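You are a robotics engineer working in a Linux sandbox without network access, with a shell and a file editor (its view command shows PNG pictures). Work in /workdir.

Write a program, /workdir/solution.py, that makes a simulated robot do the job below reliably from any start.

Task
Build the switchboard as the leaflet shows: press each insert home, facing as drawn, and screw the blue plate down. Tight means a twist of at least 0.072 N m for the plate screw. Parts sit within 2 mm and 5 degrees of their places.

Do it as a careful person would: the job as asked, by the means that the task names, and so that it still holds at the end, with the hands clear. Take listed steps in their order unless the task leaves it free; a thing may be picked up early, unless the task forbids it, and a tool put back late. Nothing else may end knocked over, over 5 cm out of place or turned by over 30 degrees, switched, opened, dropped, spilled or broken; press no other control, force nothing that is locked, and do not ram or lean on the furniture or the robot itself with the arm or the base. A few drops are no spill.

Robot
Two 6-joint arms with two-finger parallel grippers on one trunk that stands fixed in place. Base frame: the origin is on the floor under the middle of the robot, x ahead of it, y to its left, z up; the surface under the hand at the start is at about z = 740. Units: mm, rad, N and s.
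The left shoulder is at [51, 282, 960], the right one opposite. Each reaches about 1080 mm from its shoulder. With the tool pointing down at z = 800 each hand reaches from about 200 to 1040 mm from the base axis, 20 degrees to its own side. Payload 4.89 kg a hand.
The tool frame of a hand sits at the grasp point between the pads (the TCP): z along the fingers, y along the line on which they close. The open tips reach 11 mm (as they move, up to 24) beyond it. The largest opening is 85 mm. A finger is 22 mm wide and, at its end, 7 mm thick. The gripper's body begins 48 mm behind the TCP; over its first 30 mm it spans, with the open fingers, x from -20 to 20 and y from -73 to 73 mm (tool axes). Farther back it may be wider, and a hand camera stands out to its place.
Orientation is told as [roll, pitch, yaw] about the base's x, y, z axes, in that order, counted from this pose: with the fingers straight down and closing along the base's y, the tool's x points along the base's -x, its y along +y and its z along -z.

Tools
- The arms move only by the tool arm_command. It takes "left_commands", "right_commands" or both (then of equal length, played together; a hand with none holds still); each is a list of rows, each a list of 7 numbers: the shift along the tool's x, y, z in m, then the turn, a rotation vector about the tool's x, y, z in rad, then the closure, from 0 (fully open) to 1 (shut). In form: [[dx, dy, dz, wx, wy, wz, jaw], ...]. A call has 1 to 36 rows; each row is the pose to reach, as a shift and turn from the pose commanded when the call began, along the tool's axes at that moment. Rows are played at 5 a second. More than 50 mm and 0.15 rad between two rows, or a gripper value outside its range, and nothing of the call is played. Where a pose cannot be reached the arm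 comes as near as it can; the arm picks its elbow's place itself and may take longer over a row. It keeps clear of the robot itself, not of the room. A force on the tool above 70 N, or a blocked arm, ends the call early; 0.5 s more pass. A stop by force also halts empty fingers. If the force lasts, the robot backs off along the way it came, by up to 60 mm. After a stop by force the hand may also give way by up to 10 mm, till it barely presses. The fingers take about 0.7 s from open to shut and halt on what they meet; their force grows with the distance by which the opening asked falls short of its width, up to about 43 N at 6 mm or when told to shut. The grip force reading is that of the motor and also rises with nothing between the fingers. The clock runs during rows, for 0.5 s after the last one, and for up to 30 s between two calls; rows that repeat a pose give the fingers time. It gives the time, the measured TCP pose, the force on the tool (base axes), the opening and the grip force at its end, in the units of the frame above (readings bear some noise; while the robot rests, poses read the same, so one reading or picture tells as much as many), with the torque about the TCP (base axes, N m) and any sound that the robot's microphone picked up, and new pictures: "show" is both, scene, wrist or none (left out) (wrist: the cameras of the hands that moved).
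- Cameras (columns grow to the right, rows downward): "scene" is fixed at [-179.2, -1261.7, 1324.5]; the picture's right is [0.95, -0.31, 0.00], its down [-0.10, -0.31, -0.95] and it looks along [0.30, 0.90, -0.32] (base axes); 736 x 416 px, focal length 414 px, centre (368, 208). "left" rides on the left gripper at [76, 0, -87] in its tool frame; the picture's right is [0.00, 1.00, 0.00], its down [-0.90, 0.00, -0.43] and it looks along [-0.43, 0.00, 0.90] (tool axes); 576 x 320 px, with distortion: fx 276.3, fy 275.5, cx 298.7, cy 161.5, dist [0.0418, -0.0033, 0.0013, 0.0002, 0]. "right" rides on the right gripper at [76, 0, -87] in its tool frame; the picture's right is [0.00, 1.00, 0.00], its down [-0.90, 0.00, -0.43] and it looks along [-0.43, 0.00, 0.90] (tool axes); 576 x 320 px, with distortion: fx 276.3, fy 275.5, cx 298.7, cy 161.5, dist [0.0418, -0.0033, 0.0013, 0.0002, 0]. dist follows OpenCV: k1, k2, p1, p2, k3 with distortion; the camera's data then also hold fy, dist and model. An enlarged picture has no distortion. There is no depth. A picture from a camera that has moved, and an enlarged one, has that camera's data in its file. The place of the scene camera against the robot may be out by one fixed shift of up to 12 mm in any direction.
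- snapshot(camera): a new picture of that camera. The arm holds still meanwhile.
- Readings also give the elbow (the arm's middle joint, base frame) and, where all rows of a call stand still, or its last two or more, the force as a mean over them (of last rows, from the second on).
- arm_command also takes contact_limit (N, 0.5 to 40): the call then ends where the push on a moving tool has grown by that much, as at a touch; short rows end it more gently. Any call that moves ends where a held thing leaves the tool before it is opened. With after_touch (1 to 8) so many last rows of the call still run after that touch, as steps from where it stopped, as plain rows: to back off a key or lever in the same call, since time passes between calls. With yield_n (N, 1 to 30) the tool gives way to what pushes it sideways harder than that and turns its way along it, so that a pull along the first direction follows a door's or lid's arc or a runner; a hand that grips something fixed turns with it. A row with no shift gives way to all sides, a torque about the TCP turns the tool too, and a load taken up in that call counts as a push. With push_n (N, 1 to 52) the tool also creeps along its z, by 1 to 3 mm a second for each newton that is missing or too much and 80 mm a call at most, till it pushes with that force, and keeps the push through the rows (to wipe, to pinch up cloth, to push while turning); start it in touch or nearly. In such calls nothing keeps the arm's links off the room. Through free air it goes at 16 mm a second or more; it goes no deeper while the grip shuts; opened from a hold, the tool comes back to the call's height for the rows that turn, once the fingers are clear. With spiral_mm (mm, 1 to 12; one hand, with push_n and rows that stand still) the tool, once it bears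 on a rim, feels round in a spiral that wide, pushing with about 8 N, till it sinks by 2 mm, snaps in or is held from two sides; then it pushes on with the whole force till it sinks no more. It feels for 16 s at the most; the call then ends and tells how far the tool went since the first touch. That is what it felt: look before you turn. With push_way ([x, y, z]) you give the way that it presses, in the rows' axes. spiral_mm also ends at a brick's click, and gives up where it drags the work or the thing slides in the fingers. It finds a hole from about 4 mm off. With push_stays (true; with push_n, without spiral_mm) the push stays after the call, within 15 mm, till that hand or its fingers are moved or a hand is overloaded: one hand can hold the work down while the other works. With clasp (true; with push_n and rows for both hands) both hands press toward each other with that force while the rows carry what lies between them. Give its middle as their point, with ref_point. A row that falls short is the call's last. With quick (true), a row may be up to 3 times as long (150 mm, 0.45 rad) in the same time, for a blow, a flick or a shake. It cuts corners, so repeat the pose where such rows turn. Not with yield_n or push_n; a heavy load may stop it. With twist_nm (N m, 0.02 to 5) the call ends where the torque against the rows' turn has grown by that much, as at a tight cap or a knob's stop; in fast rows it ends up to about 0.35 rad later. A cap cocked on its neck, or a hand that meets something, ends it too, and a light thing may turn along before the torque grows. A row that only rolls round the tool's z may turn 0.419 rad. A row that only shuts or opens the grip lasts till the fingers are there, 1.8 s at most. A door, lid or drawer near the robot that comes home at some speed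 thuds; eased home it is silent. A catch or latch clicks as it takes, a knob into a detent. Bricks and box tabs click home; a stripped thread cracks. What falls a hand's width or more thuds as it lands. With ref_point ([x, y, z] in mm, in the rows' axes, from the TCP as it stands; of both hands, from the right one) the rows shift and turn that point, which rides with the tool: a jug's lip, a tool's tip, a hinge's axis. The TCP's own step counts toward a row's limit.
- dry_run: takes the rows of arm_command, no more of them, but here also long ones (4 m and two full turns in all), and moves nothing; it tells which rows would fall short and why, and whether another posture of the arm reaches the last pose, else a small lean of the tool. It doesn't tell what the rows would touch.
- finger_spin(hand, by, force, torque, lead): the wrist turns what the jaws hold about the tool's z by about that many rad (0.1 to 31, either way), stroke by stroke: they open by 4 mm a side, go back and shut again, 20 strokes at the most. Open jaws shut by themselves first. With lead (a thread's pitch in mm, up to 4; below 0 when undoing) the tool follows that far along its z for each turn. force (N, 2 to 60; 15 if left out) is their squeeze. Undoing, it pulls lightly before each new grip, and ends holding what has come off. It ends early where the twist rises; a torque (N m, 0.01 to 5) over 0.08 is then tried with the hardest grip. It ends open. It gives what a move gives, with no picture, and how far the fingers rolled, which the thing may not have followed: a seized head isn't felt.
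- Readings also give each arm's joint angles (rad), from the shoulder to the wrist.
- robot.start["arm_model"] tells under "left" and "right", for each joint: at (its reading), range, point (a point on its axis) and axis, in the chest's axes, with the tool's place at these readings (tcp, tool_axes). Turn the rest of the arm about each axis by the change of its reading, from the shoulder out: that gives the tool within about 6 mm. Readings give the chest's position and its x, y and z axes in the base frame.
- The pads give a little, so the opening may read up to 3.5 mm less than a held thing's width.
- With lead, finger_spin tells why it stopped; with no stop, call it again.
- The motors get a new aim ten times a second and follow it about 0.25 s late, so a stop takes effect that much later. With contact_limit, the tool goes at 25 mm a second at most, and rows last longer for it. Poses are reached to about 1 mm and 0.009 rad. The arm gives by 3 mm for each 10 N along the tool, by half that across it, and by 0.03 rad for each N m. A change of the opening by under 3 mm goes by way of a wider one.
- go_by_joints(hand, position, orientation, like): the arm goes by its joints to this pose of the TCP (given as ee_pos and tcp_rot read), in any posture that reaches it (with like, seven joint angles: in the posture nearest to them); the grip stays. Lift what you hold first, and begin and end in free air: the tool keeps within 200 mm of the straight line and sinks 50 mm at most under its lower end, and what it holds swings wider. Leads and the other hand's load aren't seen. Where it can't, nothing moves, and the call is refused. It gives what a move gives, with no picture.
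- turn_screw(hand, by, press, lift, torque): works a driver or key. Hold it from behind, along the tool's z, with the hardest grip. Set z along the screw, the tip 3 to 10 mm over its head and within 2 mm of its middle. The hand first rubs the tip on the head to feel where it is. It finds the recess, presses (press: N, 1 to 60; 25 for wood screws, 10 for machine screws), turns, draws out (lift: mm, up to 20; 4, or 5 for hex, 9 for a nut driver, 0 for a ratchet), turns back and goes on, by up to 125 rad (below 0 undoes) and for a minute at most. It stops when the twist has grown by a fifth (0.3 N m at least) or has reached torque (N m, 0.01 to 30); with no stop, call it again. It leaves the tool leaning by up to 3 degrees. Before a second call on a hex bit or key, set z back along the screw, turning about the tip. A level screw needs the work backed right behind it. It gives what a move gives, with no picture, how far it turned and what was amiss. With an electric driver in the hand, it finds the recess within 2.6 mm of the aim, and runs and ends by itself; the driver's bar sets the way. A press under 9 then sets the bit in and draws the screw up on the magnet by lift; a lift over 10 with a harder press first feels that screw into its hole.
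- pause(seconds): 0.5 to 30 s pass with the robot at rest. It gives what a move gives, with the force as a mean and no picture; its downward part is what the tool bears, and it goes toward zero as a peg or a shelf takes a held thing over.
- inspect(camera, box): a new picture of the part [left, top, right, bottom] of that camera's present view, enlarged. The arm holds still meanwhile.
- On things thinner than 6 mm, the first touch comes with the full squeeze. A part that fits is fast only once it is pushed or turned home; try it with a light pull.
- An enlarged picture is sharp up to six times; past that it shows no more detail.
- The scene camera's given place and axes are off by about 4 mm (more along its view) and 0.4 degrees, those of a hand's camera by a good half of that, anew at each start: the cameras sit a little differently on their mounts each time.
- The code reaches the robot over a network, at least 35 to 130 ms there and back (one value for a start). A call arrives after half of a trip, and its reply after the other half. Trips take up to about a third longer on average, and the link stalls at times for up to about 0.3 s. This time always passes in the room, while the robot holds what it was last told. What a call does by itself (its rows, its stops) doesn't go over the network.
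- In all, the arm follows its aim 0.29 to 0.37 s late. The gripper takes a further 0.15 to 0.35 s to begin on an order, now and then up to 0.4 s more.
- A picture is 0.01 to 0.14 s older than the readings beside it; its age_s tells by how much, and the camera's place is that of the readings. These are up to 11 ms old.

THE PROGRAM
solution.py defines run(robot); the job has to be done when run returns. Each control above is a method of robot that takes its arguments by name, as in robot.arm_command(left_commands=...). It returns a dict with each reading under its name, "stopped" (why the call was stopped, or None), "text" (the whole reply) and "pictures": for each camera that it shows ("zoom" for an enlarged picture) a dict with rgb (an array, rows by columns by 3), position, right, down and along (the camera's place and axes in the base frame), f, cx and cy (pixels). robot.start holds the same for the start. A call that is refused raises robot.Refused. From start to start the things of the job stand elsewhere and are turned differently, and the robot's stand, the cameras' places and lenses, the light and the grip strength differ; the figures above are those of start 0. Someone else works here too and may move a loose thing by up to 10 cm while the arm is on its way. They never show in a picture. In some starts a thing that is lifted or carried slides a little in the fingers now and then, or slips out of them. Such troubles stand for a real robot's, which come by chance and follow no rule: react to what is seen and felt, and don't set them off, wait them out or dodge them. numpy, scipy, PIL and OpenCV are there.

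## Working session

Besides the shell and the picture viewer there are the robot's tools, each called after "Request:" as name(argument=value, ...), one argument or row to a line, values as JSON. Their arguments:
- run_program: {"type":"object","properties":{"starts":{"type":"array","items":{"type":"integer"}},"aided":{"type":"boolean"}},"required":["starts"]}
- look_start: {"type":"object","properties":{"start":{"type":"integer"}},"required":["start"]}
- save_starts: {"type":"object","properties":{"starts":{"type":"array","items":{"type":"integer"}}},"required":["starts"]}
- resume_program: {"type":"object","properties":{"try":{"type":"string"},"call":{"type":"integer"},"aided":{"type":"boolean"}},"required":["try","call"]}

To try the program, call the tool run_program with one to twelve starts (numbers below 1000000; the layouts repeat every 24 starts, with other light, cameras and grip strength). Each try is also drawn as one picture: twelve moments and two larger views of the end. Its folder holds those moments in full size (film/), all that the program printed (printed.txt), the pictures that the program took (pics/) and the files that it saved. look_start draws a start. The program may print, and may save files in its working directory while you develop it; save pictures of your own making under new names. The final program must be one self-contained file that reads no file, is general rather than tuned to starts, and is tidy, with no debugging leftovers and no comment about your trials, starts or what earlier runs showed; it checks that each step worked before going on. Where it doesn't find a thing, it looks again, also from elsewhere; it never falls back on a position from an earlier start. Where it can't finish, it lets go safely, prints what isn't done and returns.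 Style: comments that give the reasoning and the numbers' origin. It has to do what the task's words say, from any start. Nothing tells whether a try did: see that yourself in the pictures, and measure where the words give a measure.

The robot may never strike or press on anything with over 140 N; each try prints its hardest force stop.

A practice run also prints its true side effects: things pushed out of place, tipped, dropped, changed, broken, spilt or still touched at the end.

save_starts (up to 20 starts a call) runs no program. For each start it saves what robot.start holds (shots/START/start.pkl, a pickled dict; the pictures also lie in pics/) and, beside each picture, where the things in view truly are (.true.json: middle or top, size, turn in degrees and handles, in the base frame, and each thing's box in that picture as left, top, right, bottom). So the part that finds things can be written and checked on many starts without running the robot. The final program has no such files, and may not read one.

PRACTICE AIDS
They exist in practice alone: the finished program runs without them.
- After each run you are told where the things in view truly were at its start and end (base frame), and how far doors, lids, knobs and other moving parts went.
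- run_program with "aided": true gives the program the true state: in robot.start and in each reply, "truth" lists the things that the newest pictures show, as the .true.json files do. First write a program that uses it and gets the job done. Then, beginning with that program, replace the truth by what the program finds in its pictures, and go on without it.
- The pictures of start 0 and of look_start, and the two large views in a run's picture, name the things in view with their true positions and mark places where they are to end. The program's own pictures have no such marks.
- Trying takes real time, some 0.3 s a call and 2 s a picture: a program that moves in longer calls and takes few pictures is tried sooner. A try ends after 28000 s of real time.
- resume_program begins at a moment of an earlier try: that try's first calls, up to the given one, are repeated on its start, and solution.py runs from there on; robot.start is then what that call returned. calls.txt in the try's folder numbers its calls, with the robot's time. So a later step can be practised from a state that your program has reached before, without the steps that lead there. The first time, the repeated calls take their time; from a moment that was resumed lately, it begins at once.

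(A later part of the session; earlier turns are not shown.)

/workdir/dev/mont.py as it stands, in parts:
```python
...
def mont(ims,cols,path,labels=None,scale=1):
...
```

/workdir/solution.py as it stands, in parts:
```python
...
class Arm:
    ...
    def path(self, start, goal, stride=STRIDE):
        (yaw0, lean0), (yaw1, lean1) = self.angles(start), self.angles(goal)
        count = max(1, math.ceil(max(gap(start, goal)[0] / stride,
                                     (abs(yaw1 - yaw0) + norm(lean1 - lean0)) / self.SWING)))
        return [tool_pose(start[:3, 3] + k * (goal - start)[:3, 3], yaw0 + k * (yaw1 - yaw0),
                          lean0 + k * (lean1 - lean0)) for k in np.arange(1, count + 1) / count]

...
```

Request:
run_program(
  starts=[874135,8567,331992,498570,32565,649738,770320,85740,475549,409730],
)

```text
start 874135: the program ran to its end; ended at 2736 s after 1446 calls; force stops 0; side effects: none; picture: runs/047_start874135/film.png
truly, at the start (base frame, mm): wooden switchboard base middle [820.0, -154.0, 757.0], turned 88.0 degrees; blue face plate middle [783.0, -375.0, 746.0], turned -2.0 degrees; three pin socket middle [687.0, 82.0, 755.0], turned 59.0 degrees; three pin socket middle [860.0, 108.0, 755.0], turned -152.0 degrees; three pin socket middle [966.0, 0.0, 755.0], turned 19.0 degrees; iron regulator middle [809.0, 295.0, 759.0], turned -162.0 degrees; fuse base middle [805.0, 33.0, 755.0], turned 138.0 degrees; red main switch middle [628.0, -207.0, 757.0], turned 1.0 degrees; cream switch middle [686.0, -228.0, 757.0], turned 8.0 degrees; cream switch middle [963.0, -73.0, 757.0], turned -83.0 degrees; cream switch middle [823.0, 207.0, 757.0], turned -66.0 degrees; green pilot lamp middle [761.0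, 144.0, 756.0], turned 172.0 degrees; black charging outlet middle [711.0, 222.0, 755.0], turned -59.0 degrees; white fuse bridge middle [637.0, -55.0, 752.0], turned 10.0 degrees; plate screw middle [717.0, -172.0, 750.0], turned 27.0 degrees; plate screw middle [939.0, 114.0, 750.0], turned 54.0 degrees
truly, at the end (base frame, mm): wooden switchboard base middle [808.0, -148.0, 757.0], turned 89.0 degrees; blue face plate middle [808.0, -148.0, 780.0], turned 89.0 degrees; three pin socket middle [773.0, -226.0, 769.0], turned 89.0 degrees; three pin socket middle [774.0, -174.0, 769.0], turned 89.0 degrees; three pin socket middle [775.0, -122.0, 769.0], turned 89.0 degrees; iron regulator middle [775.0, -70.0, 774.0], turned 89.0 degrees; fuse base middle [841.0, -236.0, 769.0], turned -90.0 degrees; red main switch middle [842.0, -207.0, 771.0], turned 89.0 degrees; cream switch middle [842.0, -178.0, 771.0], turned 89.0 degrees; cream switch middle [843.0, -120.0, 771.0], turned 89.0 degrees; cream switch middle [842.0, -149.0, 771.0], turned 89.0 degrees; green pilot lamp middle [843.0, -91.0, 770.0], turned -91.0 degrees; black charging outlet middle [843.0, -62.0, 769.0], turned -91.0 degrees; white fuse bridge middle [841.0, -236.0, 784.0], turned 90.0 degrees; plate screw middle [873.0, -263.0, 771.0], turned -60.0 degrees; plate screw middle [744.0, -34.0, 771.0], turned 73.0 degrees

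start 8567: the program ran to its end; ended at 2695 s after 1436 calls; force stops 0; side effects: none; picture: runs/047_start8567/film.png
truly, at the start (base frame, mm): wooden switchboard base middle [761.0, -198.0, 757.0], turned -97.0 degrees; blue face plate middle [743.0, -456.0, 746.0], turned -1.0 degrees; three pin socket middle [864.0, 292.0, 755.0], turned -3.0 degrees; three pin socket middle [729.0, 242.0, 755.0], turned 84.0 degrees; three pin socket middle [807.0, 157.0, 755.0], turned 99.0 degrees; iron regulator middle [906.0, -177.0, 759.0], turned 46.0 degrees; fuse base middle [666.0, -5.0, 755.0], turned 178.0 degrees; red main switch middle [748.0, -6.0, 757.0], turned 74.0 degrees; cream switch middle [910.0, -83.0, 757.0], turned -67.0 degrees; cream switch middle [936.0, 95.0, 757.0], turned 109.0 degrees; cream switch middle [645.0, 116.0, 757.0], turned 129.0 degrees; green pilot lamp middle [706.0, 140.0, 756.0], turned -167.0 degrees; black charging outlet middle [877.0, -22.0, 755.0], turned -124.0 degrees; white fuse bridge middle [898.0, 31.0, 752.0], turned -60.0 degrees; plate screw middle [597.0, -312.0, 750.0], turned 73.0 degrees; plate screw middle [574.0, -150.0, 750.0], turned 19.0 degrees
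truly, at the end (base frame, mm): wooden switchboard base middle [749.0, -196.0, 757.0], turned -95.0 degrees; blue face plate middle [749.0, -196.0, 780.0], turned -96.0 degrees; three pin socket middle [790.0, -122.0, 769.0], turned -95.0 degrees; three pin socket middle [785.0, -173.0, 769.0], turned -95.0 degrees; three pin socket middle [780.0, -225.0, 769.0], turned -95.0 degrees; iron regulator middle [775.0, -277.0, 774.0], turned -95.0 degrees; fuse base middle [723.0, -106.0, 769.0], turned -96.0 degrees; red main switch middle [720.0, -135.0, 771.0], turned -95.0 degrees; cream switch middle [715.0, -193.0, 771.0], turned -95.0 degrees; cream switch middle [712.0, -222.0, 771.0], turned -95.0 degrees; cream switch middle [718.0, -164.0, 771.0], turned -96.0 degrees; green pilot lamp middle [709.0, -250.0, 770.0], turned -95.0 degrees; black charging outlet middle [707.0, -279.0, 769.0], turned -96.0 degrees; white fuse bridge middle [723.0, -106.0, 784.0], turned 84.0 degrees; plate screw middle [672.0, -303.0, 771.0], turned 64.0 degrees; plate screw middle [825.0, -89.0, 771.0], turned 3.0 degrees
The fuse bridge: it is not between the fingers; trying again.

start 331992: the program ran to its end; ended at 2711 s after 1464 calls; force stops 0; side effects: none; picture: runs/047_start331992/film.png
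truly, at the start (base frame, mm): wooden switchboard base middle [752.0, -128.0, 757.0], turned -86.0 degrees; blue face plate middle [764.0, -372.0, 746.0], turned -6.0 degrees; three pin socket middle [780.0, 63.0, 755.0], turned 155.0 degrees; three pin socket middle [747.0, 272.0, 755.0], turned -133.0 degrees; three pin socket middle [903.0, -92.0, 755.0], turned -69.0 degrees; iron regulator middle [931.0, 195.0, 759.0], turned -175.0 degrees; fuse base middle [932.0, 10.0, 755.0], turned 180.0 degrees; red main switch middle [658.0, 209.0, 757.0], turned 134.0 degrees; cream switch middle [640.0, 122.0, 757.0], turned 23.0 degrees; cream switch middle [562.0, 189.0, 757.0], turned -151.0 degrees; cream switch middle [565.0, 256.0, 757.0], turned 20.0 degrees; green pilot lamp middle [827.0, 180.0, 756.0], turned -30.0 degrees; black charging outlet middle [641.0, 43.0, 755.0], turned -14.0 degrees; white fuse bridge middle [641.0, -49.0, 752.0], turned -15.0 degrees; plate screw middle [598.0, -312.0, 750.0], turned 46.0 degrees; plate screw middle [684.0, 27.0, 750.0], turned 26.0 degrees
truly, at the end (base frame, mm): wooden switchboard base middle [741.0, -120.0, 757.0], turned -86.0 degrees; blue face plate middle [741.0, -120.0, 780.0], turned -86.0 degrees; three pin socket middle [769.0, -40.0, 769.0], turned -86.0 degrees; three pin socket middle [777.0, -143.0, 769.0], turned -86.0 degrees; three pin socket middle [773.0, -91.0, 769.0], turned -86.0 degrees; iron regulator middle [780.0, -195.0, 774.0], turned -86.0 degrees; fuse base middle [701.0, -36.0, 769.0], turned 95.0 degrees; red main switch middle [703.0, -64.0, 771.0], turned -86.0 degrees; cream switch middle [707.0, -122.0, 771.0], turned -86.0 degrees; cream switch middle [709.0, -151.0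, 771.0], turned -86.0 degrees; cream switch middle [705.0, -93.0, 771.0], turned -86.0 degrees; green pilot lamp middle [711.0, -180.0, 770.0], turned -86.0 degrees; black charging outlet middle [713.0, -209.0, 769.0], turned -86.0 degrees; white fuse bridge middle [701.0, -36.0, 784.0], turned -85.0 degrees; plate screw middle [683.0, -238.0, 771.0], turned 54.0 degrees; plate screw middle [667.0, -11.0, 771.0], turned -72.0 degrees

start 498570: the program ran to its end; ended at 3341 s after 1799 calls; force stops 0; side effects: none; picture: runs/047_start498570/film.png
truly, at the start (base frame, mm): wooden switchboard base middle [795.0, -76.0, 757.0], turned -88.0 degrees; blue face plate middle [708.0, -322.0, 746.0], turned 2.0 degrees; three pin socket middle [970.0, -52.0, 755.0], turned -33.0 degrees; three pin socket middle [956.0, 73.0, 755.0], turned -128.0 degrees; three pin socket middle [728.0, 102.0, 755.0], turned 94.0 degrees; iron regulator middle [800.0, 177.0, 759.0], turned 65.0 degrees; fuse base middle [744.0, 380.0, 755.0], turned 5.0 degrees; red main switch middle [633.0, -158.0, 757.0], turned 144.0 degrees; cream switch middle [1062.0, 194.0, 757.0], turned 111.0 degrees; cream switch middle [623.0, 146.0, 757.0], turned 30.0 degrees; cream switch middle [991.0, 233.0, 757.0], turned 23.0 degrees; green pilot lamp middle [852.0, 357.0, 756.0], turned 173.0 degrees; black charging outlet middle [760.0, 281.0, 755.0], turned -89.0 degrees; white fuse bridge middle [621.0, 46.0, 752.0], turned -52.0 degrees; plate screw middle [749.0, 191.0, 750.0], turned -78.0 degrees; plate screw middle [714.0, 222.0, 750.0], turned 97.0 degrees
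truly, at the end (base frame, mm): wooden switchboard base middle [790.0, -73.0, 757.0], turned -88.0 degrees; blue face plate middle [790.0, -73.0, 780.0], turned -88.0 degrees; three pin socket middle [825.0, -98.0, 769.0], turned -88.0 degrees; three pin socket middle [823.0, -46.0, 769.0], turned -88.0 degrees; three pin socket middle [821.0, 6.0, 769.0], turned -88.0 degrees; iron regulator middle [826.0, -150.0, 774.0], turned -88.0 degrees; fuse base middle [753.0, 13.0, 769.0], turned -88.0 degrees; red main switch middle [754.0, -16.0, 771.0], turned -88.0 degrees; cream switch middle [757.0, -103.0, 771.0], turned -88.0 degrees; cream switch middle [755.0, -45.0, 771.0], turned -88.0 degrees; cream switch middle [756.0, -74.0, 771.0], turned -88.0 degrees; green pilot lamp middle [758.0, -132.0, 770.0], turned 92.0 degrees; black charging outlet middle [759.0, -161.0, 769.0], turned -88.0 degrees; white fuse bridge middle [753.0, 13.0, 784.0], turned -88.0 degrees; plate screw middle [852.0, 43.0, 771.0], turned -127.0 degrees; plate screw middle [720.0, 39.0, 771.0], turned -7.0 degrees
The socket: the right arm stopped short (stopped in row 10 (right hand): the force on the tool changed by as much as was asked; the commanded pose now lies on the row's line, as far along as the tool got); trying again.
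While getting clear: the right arm stopped short (stopped in row 10 (right hand): the force on the tool changed by as much as was asked; the commanded pose now lies on the row's line, as far along as the tool got)
While getting clear: the right arm stopped short (stopped in row 10 (right hand): the force on the tool changed by as much as was asked; the commanded pose now lies on the row's line, as far along as the tool got)
While getting clear: the right arm stopped short (stopped in row 10 (right hand): the force on the tool changed by as much as was asked; the commanded pose now lies on the row's line, as far along as the tool got)
The fuse base: it slipped out of the fingers; trying again.
The screwdriver: it has shifted too far in the fingers; trying again.
The screwdriver: it slipped out of the fingers; trying again.
The screwdriver: it slipped out of the fingers; trying again.
The screwdriver: it is working out of the fingers; trying again.

start 32565: the program ran to its end; ended at 2527 s after 1357 calls; force stops 0; side effects: none; picture: runs/047_start32565/film.png
truly, at the start (base frame, mm): wooden switchboard base middle [708.0, -53.0, 757.0], turned -88.0 degrees; blue face plate middle [741.0, -294.0, 746.0], turned -6.0 degrees; three pin socket middle [859.0, 438.0, 755.0], turned -141.0 degrees; three pin socket middle [785.0, 383.0, 755.0], turned 2.0 degrees; three pin socket middle [827.0, 189.0, 755.0], turned -159.0 degrees; iron regulator middle [954.0, 226.0, 759.0], turned -64.0 degrees; fuse base middle [752.0, 240.0, 755.0], turned 41.0 degrees; red main switch middle [671.0, 266.0, 757.0], turned -21.0 degrees; cream switch middle [830.0, -171.0, 757.0], turned -86.0 degrees; cream switch middle [669.0, 113.0, 757.0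], turned -105.0 degrees; cream switch middle [621.0, 385.0, 757.0], turned -113.0 degrees; green pilot lamp middle [595.0, 272.0, 756.0], turned 172.0 degrees; black charging outlet middle [874.0, 19.0, 755.0], turned 163.0 degrees; white fuse bridge middle [1049.0, 240.0, 752.0], turned 34.0 degrees; plate screw middle [834.0, 68.0, 750.0], turned -43.0 degrees; plate screw middle [751.0, 158.0, 750.0], turned 55.0 degrees
truly, at the end (base frame, mm): wooden switchboard base middle [705.0, -54.0, 757.0], turned -88.0 degrees; blue face plate middle [706.0, -54.0, 780.0], turned -88.0 degrees; three pin socket middle [738.0, -26.0, 769.0], turned -88.0 degrees; three pin socket middle [736.0, 26.0, 769.0], turned -88.0 degrees; three pin socket middle [740.0, -78.0, 769.0], turned -88.0 degrees; iron regulator middle [742.0, -130.0, 774.0], turned -88.0 degrees; fuse base middle [668.0, 32.0, 769.0], turned -88.0 degrees; red main switch middle [669.0, 3.0, 771.0], turned -88.0 degrees; cream switch middle [672.0, -84.0, 771.0], turned -87.0 degrees; cream switch middle [670.0, -26.0, 771.0], turned -88.0 degrees; cream switch middle [671.0, -55.0, 771.0], turned -88.0 degrees; green pilot lamp middle [674.0, -113.0, 770.0], turned -88.0 degrees; black charging outlet middle [675.0, -142.0, 769.0], turned 92.0 degrees; white fuse bridge middle [668.0, 32.0, 784.0], turned 92.0 degrees; plate screw middle [776.0, -165.0, 771.0], turned -141.0 degrees; plate screw middle [767.0, 63.0, 771.0], turned 35.0 degrees

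start 649738: the program ran to its end; ended at 2743 s after 1441 calls; force stops 0; side effects: none; picture: runs/047_start649738/film.png
truly, at the start (base frame, mm): wooden switchboard base middle [727.0, -125.0, 757.0], turned -97.0 degrees; blue face plate middle [772.0, -373.0, 746.0], turned 7.0 degrees; three pin socket middle [565.0, 13.0, 755.0], turned -35.0 degrees; three pin socket middle [872.0, 53.0, 755.0], turned 107.0 degrees; three pin socket middle [615.0, 195.0, 755.0], turned 102.0 degrees; iron regulator middle [608.0, 122.0, 759.0], turned -165.0 degrees; fuse base middle [873.0, 281.0, 755.0], turned -109.0 degrees; red main switch middle [718.0, 87.0, 757.0], turned -22.0 degrees; cream switch middle [902.0, -187.0, 757.0], turned 84.0 degrees; cream switch middle [777.0, 142.0, 757.0], turned -147.0 degrees; cream switch middle [683.0, 252.0, 757.0], turned 76.0 degrees; green pilot lamp middle [698.0, 180.0, 756.0], turned -98.0 degrees; black charging outlet middle [786.0, 77.0, 755.0], turned 79.0 degrees; white fuse bridge middle [899.0, 137.0, 752.0], turned -147.0 degrees; plate screw middle [639.0, 58.0, 750.0], turned 110.0 degrees; plate screw middle [886.0, -131.0, 750.0], turned -104.0 degrees
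truly, at the end (base frame, mm): wooden switchboard base middle [718.0, -126.0, 757.0], turned -97.0 degrees; blue face plate middle [718.0, -126.0, 780.0], turned -96.0 degrees; three pin socket middle [755.0, -104.0, 769.0], turned -96.0 degrees; three pin socket middle [749.0, -156.0, 769.0], turned -97.0 degrees; three pin socket middle [761.0, -53.0, 769.0], turned -96.0 degrees; iron regulator middle [743.0, -208.0, 774.0], turned -97.0 degrees; fuse base middle [694.0, -36.0, 769.0], turned 84.0 degrees; red main switch middle [691.0, -65.0, 771.0], turned -97.0 degrees; cream switch middle [681.0, -151.0, 771.0], turned -96.0 degrees; cream switch middle [684.0, -122.0, 771.0], turned -97.0 degrees; cream switch middle [688.0, -93.0, 771.0], turned -96.0 degrees; green pilot lamp middle [678.0, -180.0, 770.0], turned -97.0 degrees; black charging outlet middle [675.0, -209.0, 769.0], turned 83.0 degrees; white fuse bridge middle [694.0, -36.0, 784.0], turned 84.0 degrees; plate screw middle [797.0, -20.0, 771.0], turned 74.0 degrees; plate screw middle [640.0, -232.0, 771.0], turned -122.0 degrees
The plate: it is not between the fingers; trying again.
The screwdriver: it has shifted too far in the fingers; trying again.

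start 770320: the program ran to its end; ended at 2914 s after 1468 calls; force stops 0; side effects: none; picture: runs/047_start770320/film.png
truly, at the start (base frame, mm): wooden switchboard base middle [829.0, -56.0, 757.0], turned -97.0 degrees; blue face plate middle [789.0, -280.0, 746.0], turned 0.0 degrees; three pin socket middle [701.0, 243.0, 755.0], turned -36.0 degrees; three pin socket middle [951.0, 277.0, 755.0], turned -67.0 degrees; three pin socket middle [873.0, 194.0, 755.0], turned -13.0 degrees; iron regulator middle [650.0, 379.0, 759.0], turned -7.0 degrees; fuse base middle [793.0, 182.0, 755.0], turned -8.0 degrees; red main switch middle [714.0, 313.0, 757.0], turned -88.0 degrees; cream switch middle [991.0, 160.0, 757.0], turned -176.0 degrees; cream switch middle [625.0, 96.0, 757.0], turned -147.0 degrees; cream switch middle [981.0, -39.0, 757.0], turned -145.0 degrees; green pilot lamp middle [739.0, 374.0, 756.0], turned 63.0 degrees; black charging outlet middle [693.0, 146.0, 755.0], turned -71.0 degrees; white fuse bridge middle [862.0, 135.0, 752.0], turned 56.0 degrees; plate screw middle [627.0, -83.0, 750.0], turned 86.0 degrees; plate screw middle [714.0, -178.0, 750.0], turned -39.0 degrees
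truly, at the end (base frame, mm): wooden switchboard base middle [823.0, -52.0, 757.0], turned -97.0 degrees; blue face plate middle [823.0, -52.0, 780.0], turned -97.0 degrees; three pin socket middle [860.0, -30.0, 769.0], turned -97.0 degrees; three pin socket middle [854.0, -82.0, 769.0], turned -97.0 degrees; three pin socket middle [867.0, 21.0, 769.0], turned -97.0 degrees; iron regulator middle [847.0, -133.0, 774.0], turned -97.0 degrees; fuse base middle [800.0, 39.0, 769.0], turned -97.0 degrees; red main switch middle [797.0, 10.0, 771.0], turned -97.0 degrees; cream switch middle [789.0, -47.0, 771.0], turned -97.0 degrees; cream switch middle [793.0, -19.0, 771.0], turned -97.0 degrees; cream switch middle [786.0, -76.0, 771.0], turned -97.0 degrees; green pilot lamp middle [782.0, -105.0, 770.0], turned -98.0 degrees; black charging outlet middle [779.0, -134.0, 769.0], turned -97.0 degrees; white fuse bridge middle [800.0, 39.0, 784.0], turned -97.0 degrees; plate screw middle [903.0, 53.0, 771.0], turned -65.0 degrees; plate screw middle [772.0, 70.0, 771.0], turned -7.0 degrees
The screwdriver: it has shifted too far in the fingers; trying again.

start 85740: the program ran to its end; ended at 2824 s after 1479 calls; force stops 0; side effects: none; picture: runs/047_start85740/film.png
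truly, at the start (base frame, mm): wooden switchboard base middle [798.0, -90.0, 757.0], turned -87.0 degrees; blue face plate middle [747.0, -326.0, 746.0], turned 175.0 degrees; three pin socket middle [930.0, 10.0, 755.0], turned -105.0 degrees; three pin socket middle [813.0, 112.0, 755.0], turned 147.0 degrees; three pin socket middle [882.0, 397.0, 755.0], turned -166.0 degrees; iron regulator middle [1051.0, 194.0, 759.0], turned -43.0 degrees; fuse base middle [992.0, 90.0, 755.0], turned -153.0 degrees; red main switch middle [946.0, 206.0, 757.0], turned -37.0 degrees; cream switch middle [684.0, 117.0, 757.0], turned -137.0 degrees; cream switch middle [829.0, 175.0, 757.0], turned 87.0 degrees; cream switch middle [961.0, 323.0, 757.0], turned -47.0 degrees; green pilot lamp middle [671.0, 296.0, 756.0], turned -131.0 degrees; black charging outlet middle [779.0, 230.0, 755.0], turned -174.0 degrees; white fuse bridge middle [720.0, 204.0, 752.0], turned -121.0 degrees; plate screw middle [884.0, 139.0, 750.0], turned -71.0 degrees; plate screw middle [931.0, -164.0, 750.0], turned 10.0 degrees
truly, at the end (base frame, mm): wooden switchboard base middle [785.0, -84.0, 757.0], turned -88.0 degrees; blue face plate middle [785.0, -85.0, 780.0], turned -88.0 degrees; three pin socket middle [820.0, -109.0, 769.0], turned -88.0 degrees; three pin socket middle [818.0, -57.0, 769.0], turned -88.0 degrees; three pin socket middle [816.0, -5.0, 769.0], turned -88.0 degrees; iron regulator middle [822.0, -161.0, 774.0], turned -88.0 degrees; fuse base middle [747.0, 1.0, 769.0], turned 92.0 degrees; red main switch middle [748.0, -28.0, 771.0], turned -87.0 degrees; cream switch middle [752.0, -115.0, 771.0], turned -88.0 degrees; cream switch middle [751.0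, -86.0, 771.0], turned -87.0 degrees; cream switch middle [750.0, -57.0, 771.0], turned -87.0 degrees; green pilot lamp middle [753.0, -144.0, 770.0], turned 92.0 degrees; black charging outlet middle [755.0, -173.0, 769.0], turned 92.0 degrees; white fuse bridge middle [747.0, 1.0, 784.0], turned 92.0 degrees; plate screw middle [714.0, 27.0, 771.0], turned -131.0 degrees; plate screw middle [856.0, -196.0, 771.0], turned -71.0 degrees

start 475549: the program ran to its end; ended at 2691 s after 1417 calls; force stops 0; side effects: none; picture: runs/047_start475549/film.png
truly, at the start (base frame, mm): wooden switchboard base middle [713.0, -236.0, 757.0], turned -92.0 degrees; blue face plate middle [695.0, -492.0, 746.0], turned -8.0 degrees; three pin socket middle [786.0, 99.0, 755.0], turned -56.0 degrees; three pin socket middle [835.0, 4.0, 755.0], turned 81.0 degrees; three pin socket middle [860.0, 217.0, 755.0], turned 110.0 degrees; iron regulator middle [625.0, -17.0, 759.0], turned -178.0 degrees; fuse base middle [815.0, -67.0, 755.0], turned -161.0 degrees; red main switch middle [630.0, 131.0, 757.0], turned -173.0 degrees; cream switch middle [986.0, 88.0, 757.0], turned 82.0 degrees; cream switch middle [902.0, -170.0, 757.0], turned 133.0 degrees; cream switch middle [866.0, 133.0, 757.0], turned -20.0 degrees; green pilot lamp middle [731.0, 22.0, 756.0], turned -125.0 degrees; black charging outlet middle [554.0, -28.0, 755.0], turned 170.0 degrees; white fuse bridge middle [715.0, 106.0, 752.0], turned 100.0 degrees; plate screw middle [571.0, 132.0, 750.0], turned 142.0 degrees; plate screw middle [606.0, -296.0, 750.0], turned -65.0 degrees
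truly, at the end (base frame, mm): wooden switchboard base middle [699.0, -229.0, 757.0], turned -92.0 degrees; blue face plate middle [699.0, -229.0, 780.0], turned -92.0 degrees; three pin socket middle [734.0, -204.0, 769.0], turned -92.0 degrees; three pin socket middle [735.0, -152.0, 769.0], turned -92.0 degrees; three pin socket middle [732.0, -256.0, 769.0], turned -92.0 degrees; iron regulator middle [730.0, -308.0, 774.0], turned -92.0 degrees; fuse base middle [668.0, -140.0, 769.0], turned -92.0 degrees; red main switch middle [667.0, -169.0, 771.0], turned -92.0 degrees; cream switch middle [664.0, -256.0, 771.0], turned -92.0 degrees; cream switch middle [666.0, -198.0, 771.0], turned -92.0 degrees; cream switch middle [665.0, -227.0, 771.0], turned -92.0 degrees; green pilot lamp middle [663.0, -285.0, 770.0], turned -92.0 degrees; black charging outlet middle [662.0, -314.0, 769.0], turned 88.0 degrees; white fuse bridge middle [668.0, -140.0, 784.0], turned 88.0 degrees; plate screw middle [637.0, -112.0, 771.0], turned 34.0 degrees; plate screw middle [629.0, -340.0, 771.0], turned 31.0 degrees

start 409730: the program ran to its end; ended at 4220 s after 2342 calls; force stops 0; side effects: none; picture: runs/047_start409730/film.png
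truly, at the start (base frame, mm): wooden switchboard base middle [789.0, -3.0, 757.0], turned 88.0 degrees; blue face plate middle [767.0, -239.0, 746.0], turned -6.0 degrees; three pin socket middle [645.0, 355.0, 755.0], turned 10.0 degrees; three pin socket middle [949.0, 313.0, 755.0], turned 83.0 degrees; three pin socket middle [890.0, 385.0, 755.0], turned 57.0 degrees; iron regulator middle [940.0, -96.0, 759.0], turned -24.0 degrees; fuse base middle [870.0, 224.0, 755.0], turned 36.0 degrees; red main switch middle [706.0, 316.0, 757.0], turned 18.0 degrees; cream switch middle [667.0, 136.0, 757.0], turned 79.0 degrees; cream switch middle [1078.0, 360.0, 757.0], turned -135.0 degrees; cream switch middle [644.0, 262.0, 757.0], turned 11.0 degrees; green pilot lamp middle [760.0, 239.0, 756.0], turned -58.0 degrees; black charging outlet middle [744.0, 171.0, 755.0], turned 167.0 degrees; white fuse bridge middle [910.0, 0.0, 752.0], turned -174.0 degrees; plate screw middle [982.0, 144.0, 750.0], turned -168.0 degrees; plate screw middle [685.0, 256.0, 750.0], turned 162.0 degrees
truly, at the end (base frame, mm): wooden switchboard base middle [774.0, 32.0, 757.0], turned 94.0 degrees; blue face plate middle [774.0, 32.0, 780.0], turned 93.0 degrees; three pin socket middle [745.0, -48.0, 769.0], turned 94.0 degrees; three pin socket middle [738.0, 56.0, 770.0], turned 94.0 degrees; three pin socket middle [742.0, 4.0, 770.0], turned 94.0 degrees; iron regulator middle [735.0, 108.0, 774.0], turned 94.0 degrees; fuse base middle [813.0, -53.0, 769.0], turned -87.0 degrees; red main switch middle [811.0, -24.0, 771.0], turned 94.0 degrees; cream switch middle [808.0, 34.0, 771.0], turned 94.0 degrees; cream switch middle [806.0, 63.0, 771.0], turned 94.0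 degrees; cream switch middle [809.0, 5.0, 771.0], turned 94.0 degrees; green pilot lamp middle [804.0, 92.0, 770.0], turned -87.0 degrees; black charging outlet middle [802.0, 121.0, 769.0], turned 94.0 degrees; white fuse bridge middle [813.0, -53.0, 784.0], turned 93.0 degrees; plate screw middle [701.0, 142.0, 771.0], turned 87.0 degrees; plate screw middle [715.0, -86.0, 771.0], turned -91.0 degrees
The screwdriver: it has shifted too far in the fingers; trying again.
The screwdriver: it has shifted too far in the fingers; trying again.
The screwdriver: it has shifted too far in the fingers; trying again.
The screwdriver: it has shifted too far in the fingers; trying again.
The screwdriver: it has shifted too far in the fingers; trying again.
The screwdriver: it does not show in the fingers as it was taken; trying again.
The screwdriver: it has shifted too far in the fingers; trying again.
The screwdriver: it has shifted too far in the fingers; trying again.
The screwdriver: it has shifted too far in the fingers; trying again.
```

```bash
cd /workdir && ls runs/047_start409730 runs/047_start409730/film && ls runs/047_start409730/pics | tail -8 && tail -5 runs/047_start409730/calls.txt | cut -c1-400 && grep -n -i "torque\|twist" runs/047_start409730/calls.txt | tail -4 | cut -c1-500; cat dev/p1.py dev/mont.py
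```

```text
runs/047_start409730:
calls.txt
film
film.png
pics
printed.txt
solution.py

runs/047_start409730/film:
00_0s.png
01_83s.png
02_179s.png
03_370s.png
04_715s.png
05_1093s.png
06_1347s.png
07_1848s.png
08_2525s.png
09_3276s.png
10_3631s.png
11_4220s.png
981_zoom.json
981_zoom.png
982_zoom.json
982_zoom.png
986_zoom.json
986_zoom.png
991_zoom.json
991_zoom.png
2338 4208.9 s arm_command
2339 4208.9 s inspect
2340 4212.9 s arm_command
2341 4219.1 s arm_command
2342 4220.4 s arm_command
import sys,glob; sys.path.insert(0,'dev')
import cv2
from mont import mont
# usage: p1.py folder out cols scale first last   (numbers of the picture files)
F=sorted((int(f.split('/')[-1].split('_')[0]),f) for f in glob.glob(sys.argv[1]+'/pics/*_zoom.png'))
F=[(n,f) for n,f in F if int(sys.argv[5])<=n<=int(sys.argv[6])]
mont([cv2.imread(f)[...,::-1].copy() for n,f in F],int(sys.argv[3]),sys.argv[2],[str(n) for n,f in F],float(sys.argv[4]))
import numpy as np, cv2
def mont(ims,cols,path,labels=None,scale=1):
    ims=[i if i.ndim==3 else np.dstack([i]*3) for i in ims]
    if scale!=1: ims=[cv2.resize(np.ascontiguousarray(i),None,fx=scale,fy=scale,interpolation=cv2.INTER_AREA if scale<1 else cv2.INTER_CUBIC) for i in ims]
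    h=max(i.shape[0] for i in ims); w=max(i.shape[1] for i in ims)
    W=np.zeros((h*((len(ims)+cols-1)//cols),w*cols,3),np.uint8)
    for k,im in enumerate(ims):
        W[k//cols*h:k//cols*h+im.shape[0],k%cols*w:k%cols*w+im.shape[1]]=np.clip(im,0,255)
        if labels: cv2.putText(W,str(labels[k]),(k%cols*w+3,k//cols*h+14),0,0.45,(255,0,255),1)
    cv2.imwrite(path,W[...,::-1])
```

View /workdir/runs/047_start409730/film.png

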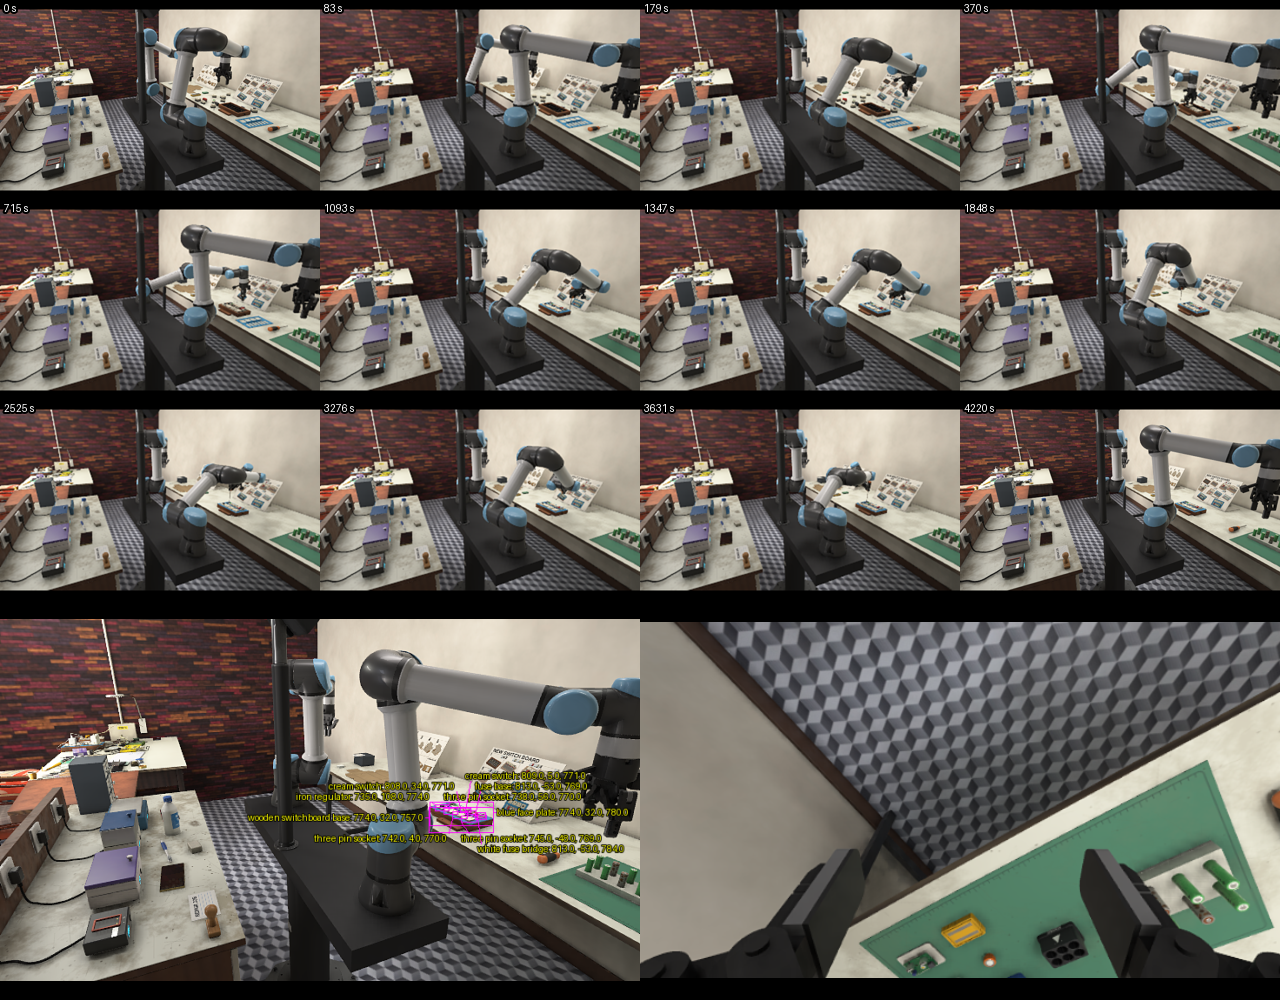

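```bash
cd /workdir && python - <<'E'
import sys,glob; sys.path.insert(0,'dev')
import cv2
from mont import mont
S=[874135, 8567, 331992, 498570, 32565, 649738, 770320, 85740, 475549, 409730]
for k in range(3):
    ims=[];lab=[]
    for s in S[4*k:4*k+4]:
        F=sorted((int(f.split('/')[-1].split('_')[0]),f) for f in glob.glob(f'runs/047_start{s}/pics/*_zoom.png'))
        print(s,len(F),[n for n,_ in F[-3:]])
        for n,f in F[-3:]:
            ims.append(cv2.imread(f)[...,::-1].copy()); lab.append(f'{s}:{n}')
    mont(ims,3,f'/tmp/end{k}.png',lab,1)
E
cmp solution.py runs/047_start409730/solution.py && echo same; for d in runs/047_*; do echo $d $(grep -c -E "Stopped|Not done|not parked|does not show as home" $d/printed.txt); done; sed -n 1,140p runs/047_start498570/calls.txt | awk '{printf "%s:%s:%s ",$1,$2,substr($4,1,4)}'
```

```text
874135 334 [1509, 1511, 1513]
8567 326 [1498, 1500, 1502]
331992 337 [1525, 1527, 1529]
498570 428 [1864, 1866, 1868]
32565 298 [1417, 1419, 1421]
649738 335 [1504, 1506, 1508]
770320 347 [1531, 1533, 1535]
85740 339 [1542, 1544, 1546]
475549 317 [1479, 1481, 1483]
409730 605 [2412, 2414, 2416]
same
runs/047_start32565 0
runs/047_start331992 0
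runs/047_start409730 0
runs/047_start475549 0
runs/047_start498570 0
runs/047_start649738 0
runs/047_start770320 0
runs/047_start8567 0
runs/047_start85740 0
runs/047_start874135 0
1:4.1:arm_ 2:6.6:arm_ 3:6.7:insp 4:10.5:arm_ 5:10.6:insp 6:12.5:arm_ 7:12.5:insp 8:16.4:arm_ 9:16.5:insp 10:19.8:arm_ 11:19.9:insp 12:24.6:arm_ 13:28.1:arm_ 14:28.1:insp 15:32.1:arm_ 16:32.1:insp 17:35.3:arm_ 18:35.4:insp 19:38.5:arm_ 20:38.6:insp 21:41.5:arm_ 22:41.5:insp 23:44.5:arm_ 24:44.5:insp 25:47.5:arm_ 26:47.5:insp 27:54.0:arm_ 28:61.4:arm_ 29:61.4:insp 30:63.1:arm_ 31:63.2:insp 32:66.9:arm_ 33:67.0:insp 34:70.1:arm_ 35:70.2:insp 36:74.9:arm_ 37:78.5:arm_ 38:78.6:insp 39:84.2:arm_ 40:84.2:insp 41:87.4:arm_ 42:87.5:insp 43:90.4:arm_ 44:90.4:insp 45:93.4:arm_ 46:93.4:insp 47:129.1:arm_ 48:133.6:arm_ 49:133.7:insp 50:137.4:arm_ 51:137.5:insp 52:141.4:arm_ 53:141.5:insp 54:145.4:arm_ 55:145.4:insp 56:150.5:arm_ 57:152.0:arm_ 58:158.7:arm_ 59:158.8:insp 60:162.5:arm_ 61:162.6:insp 62:169.2:arm_ 63:174.1:arm_ 64:174.2:insp 65:177.9:arm_ 66:178.0:insp 67:182.9:arm_ 68:183.0:insp 69:186.7:arm_ 70:186.8:insp 71:194.4:arm_ 72:199.9:arm_ 73:200.0:insp 74:203.7:arm_ 75:203.8:insp 76:214.2:arm_ 77:216.3:arm_ 78:216.4:insp 79:220.3:arm_ 80:220.4:insp 81:224.3:arm_ 82:224.3:insp 83:228.2:arm_ 84:228.3:insp 85:233.2:arm_ 86:237.7:arm_ 87:237.8:insp 88:241.7:arm_ 89:241.8:insp 90:245.7:arm_ 91:245.7:insp 92:249.6:arm_ 93:249.7:insp 94:254.5:arm_ 95:256.6:arm_ 96:256.7:insp 97:260.4:arm_ 98:260.4:insp 99:265.4:arm_ 100:267.3:arm_ 101:267.4:insp 102:271.3:arm_ 103:271.3:insp 104:275.2:arm_ 105:275.3:insp 106:279.2:arm_ 107:279.3:insp 108:284.1:arm_ 109:286.8:arm_ 110:286.9:insp 111:290.6:arm_ 112:290.6:insp 113:296.2:arm_ 114:296.3:insp 115:298.0:arm_ 116:300.7:arm_ 117:301.8:arm_ 118:301.9:insp 119:304.1:arm_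 120:304.2:insp 121:305.5:arm_ 122:310.4:arm_ 123:312.7:arm_ 124:312.8:insp 125:312.9:insp 126:314.0:arm_ 127:316.1:arm_ 128:316.1:insp 129:317.5:arm_ 130:320.6:arm_ 131:321.6:arm_ 132:323.9:arm_ 133:325.2:arm_ 134:328.6:arm_ 135:328.7:insp 136:330.4:arm_ 137:333.1:arm_ 138:334.2:arm_ 139:335.3:arm_ 140:336.3:arm_ 
```

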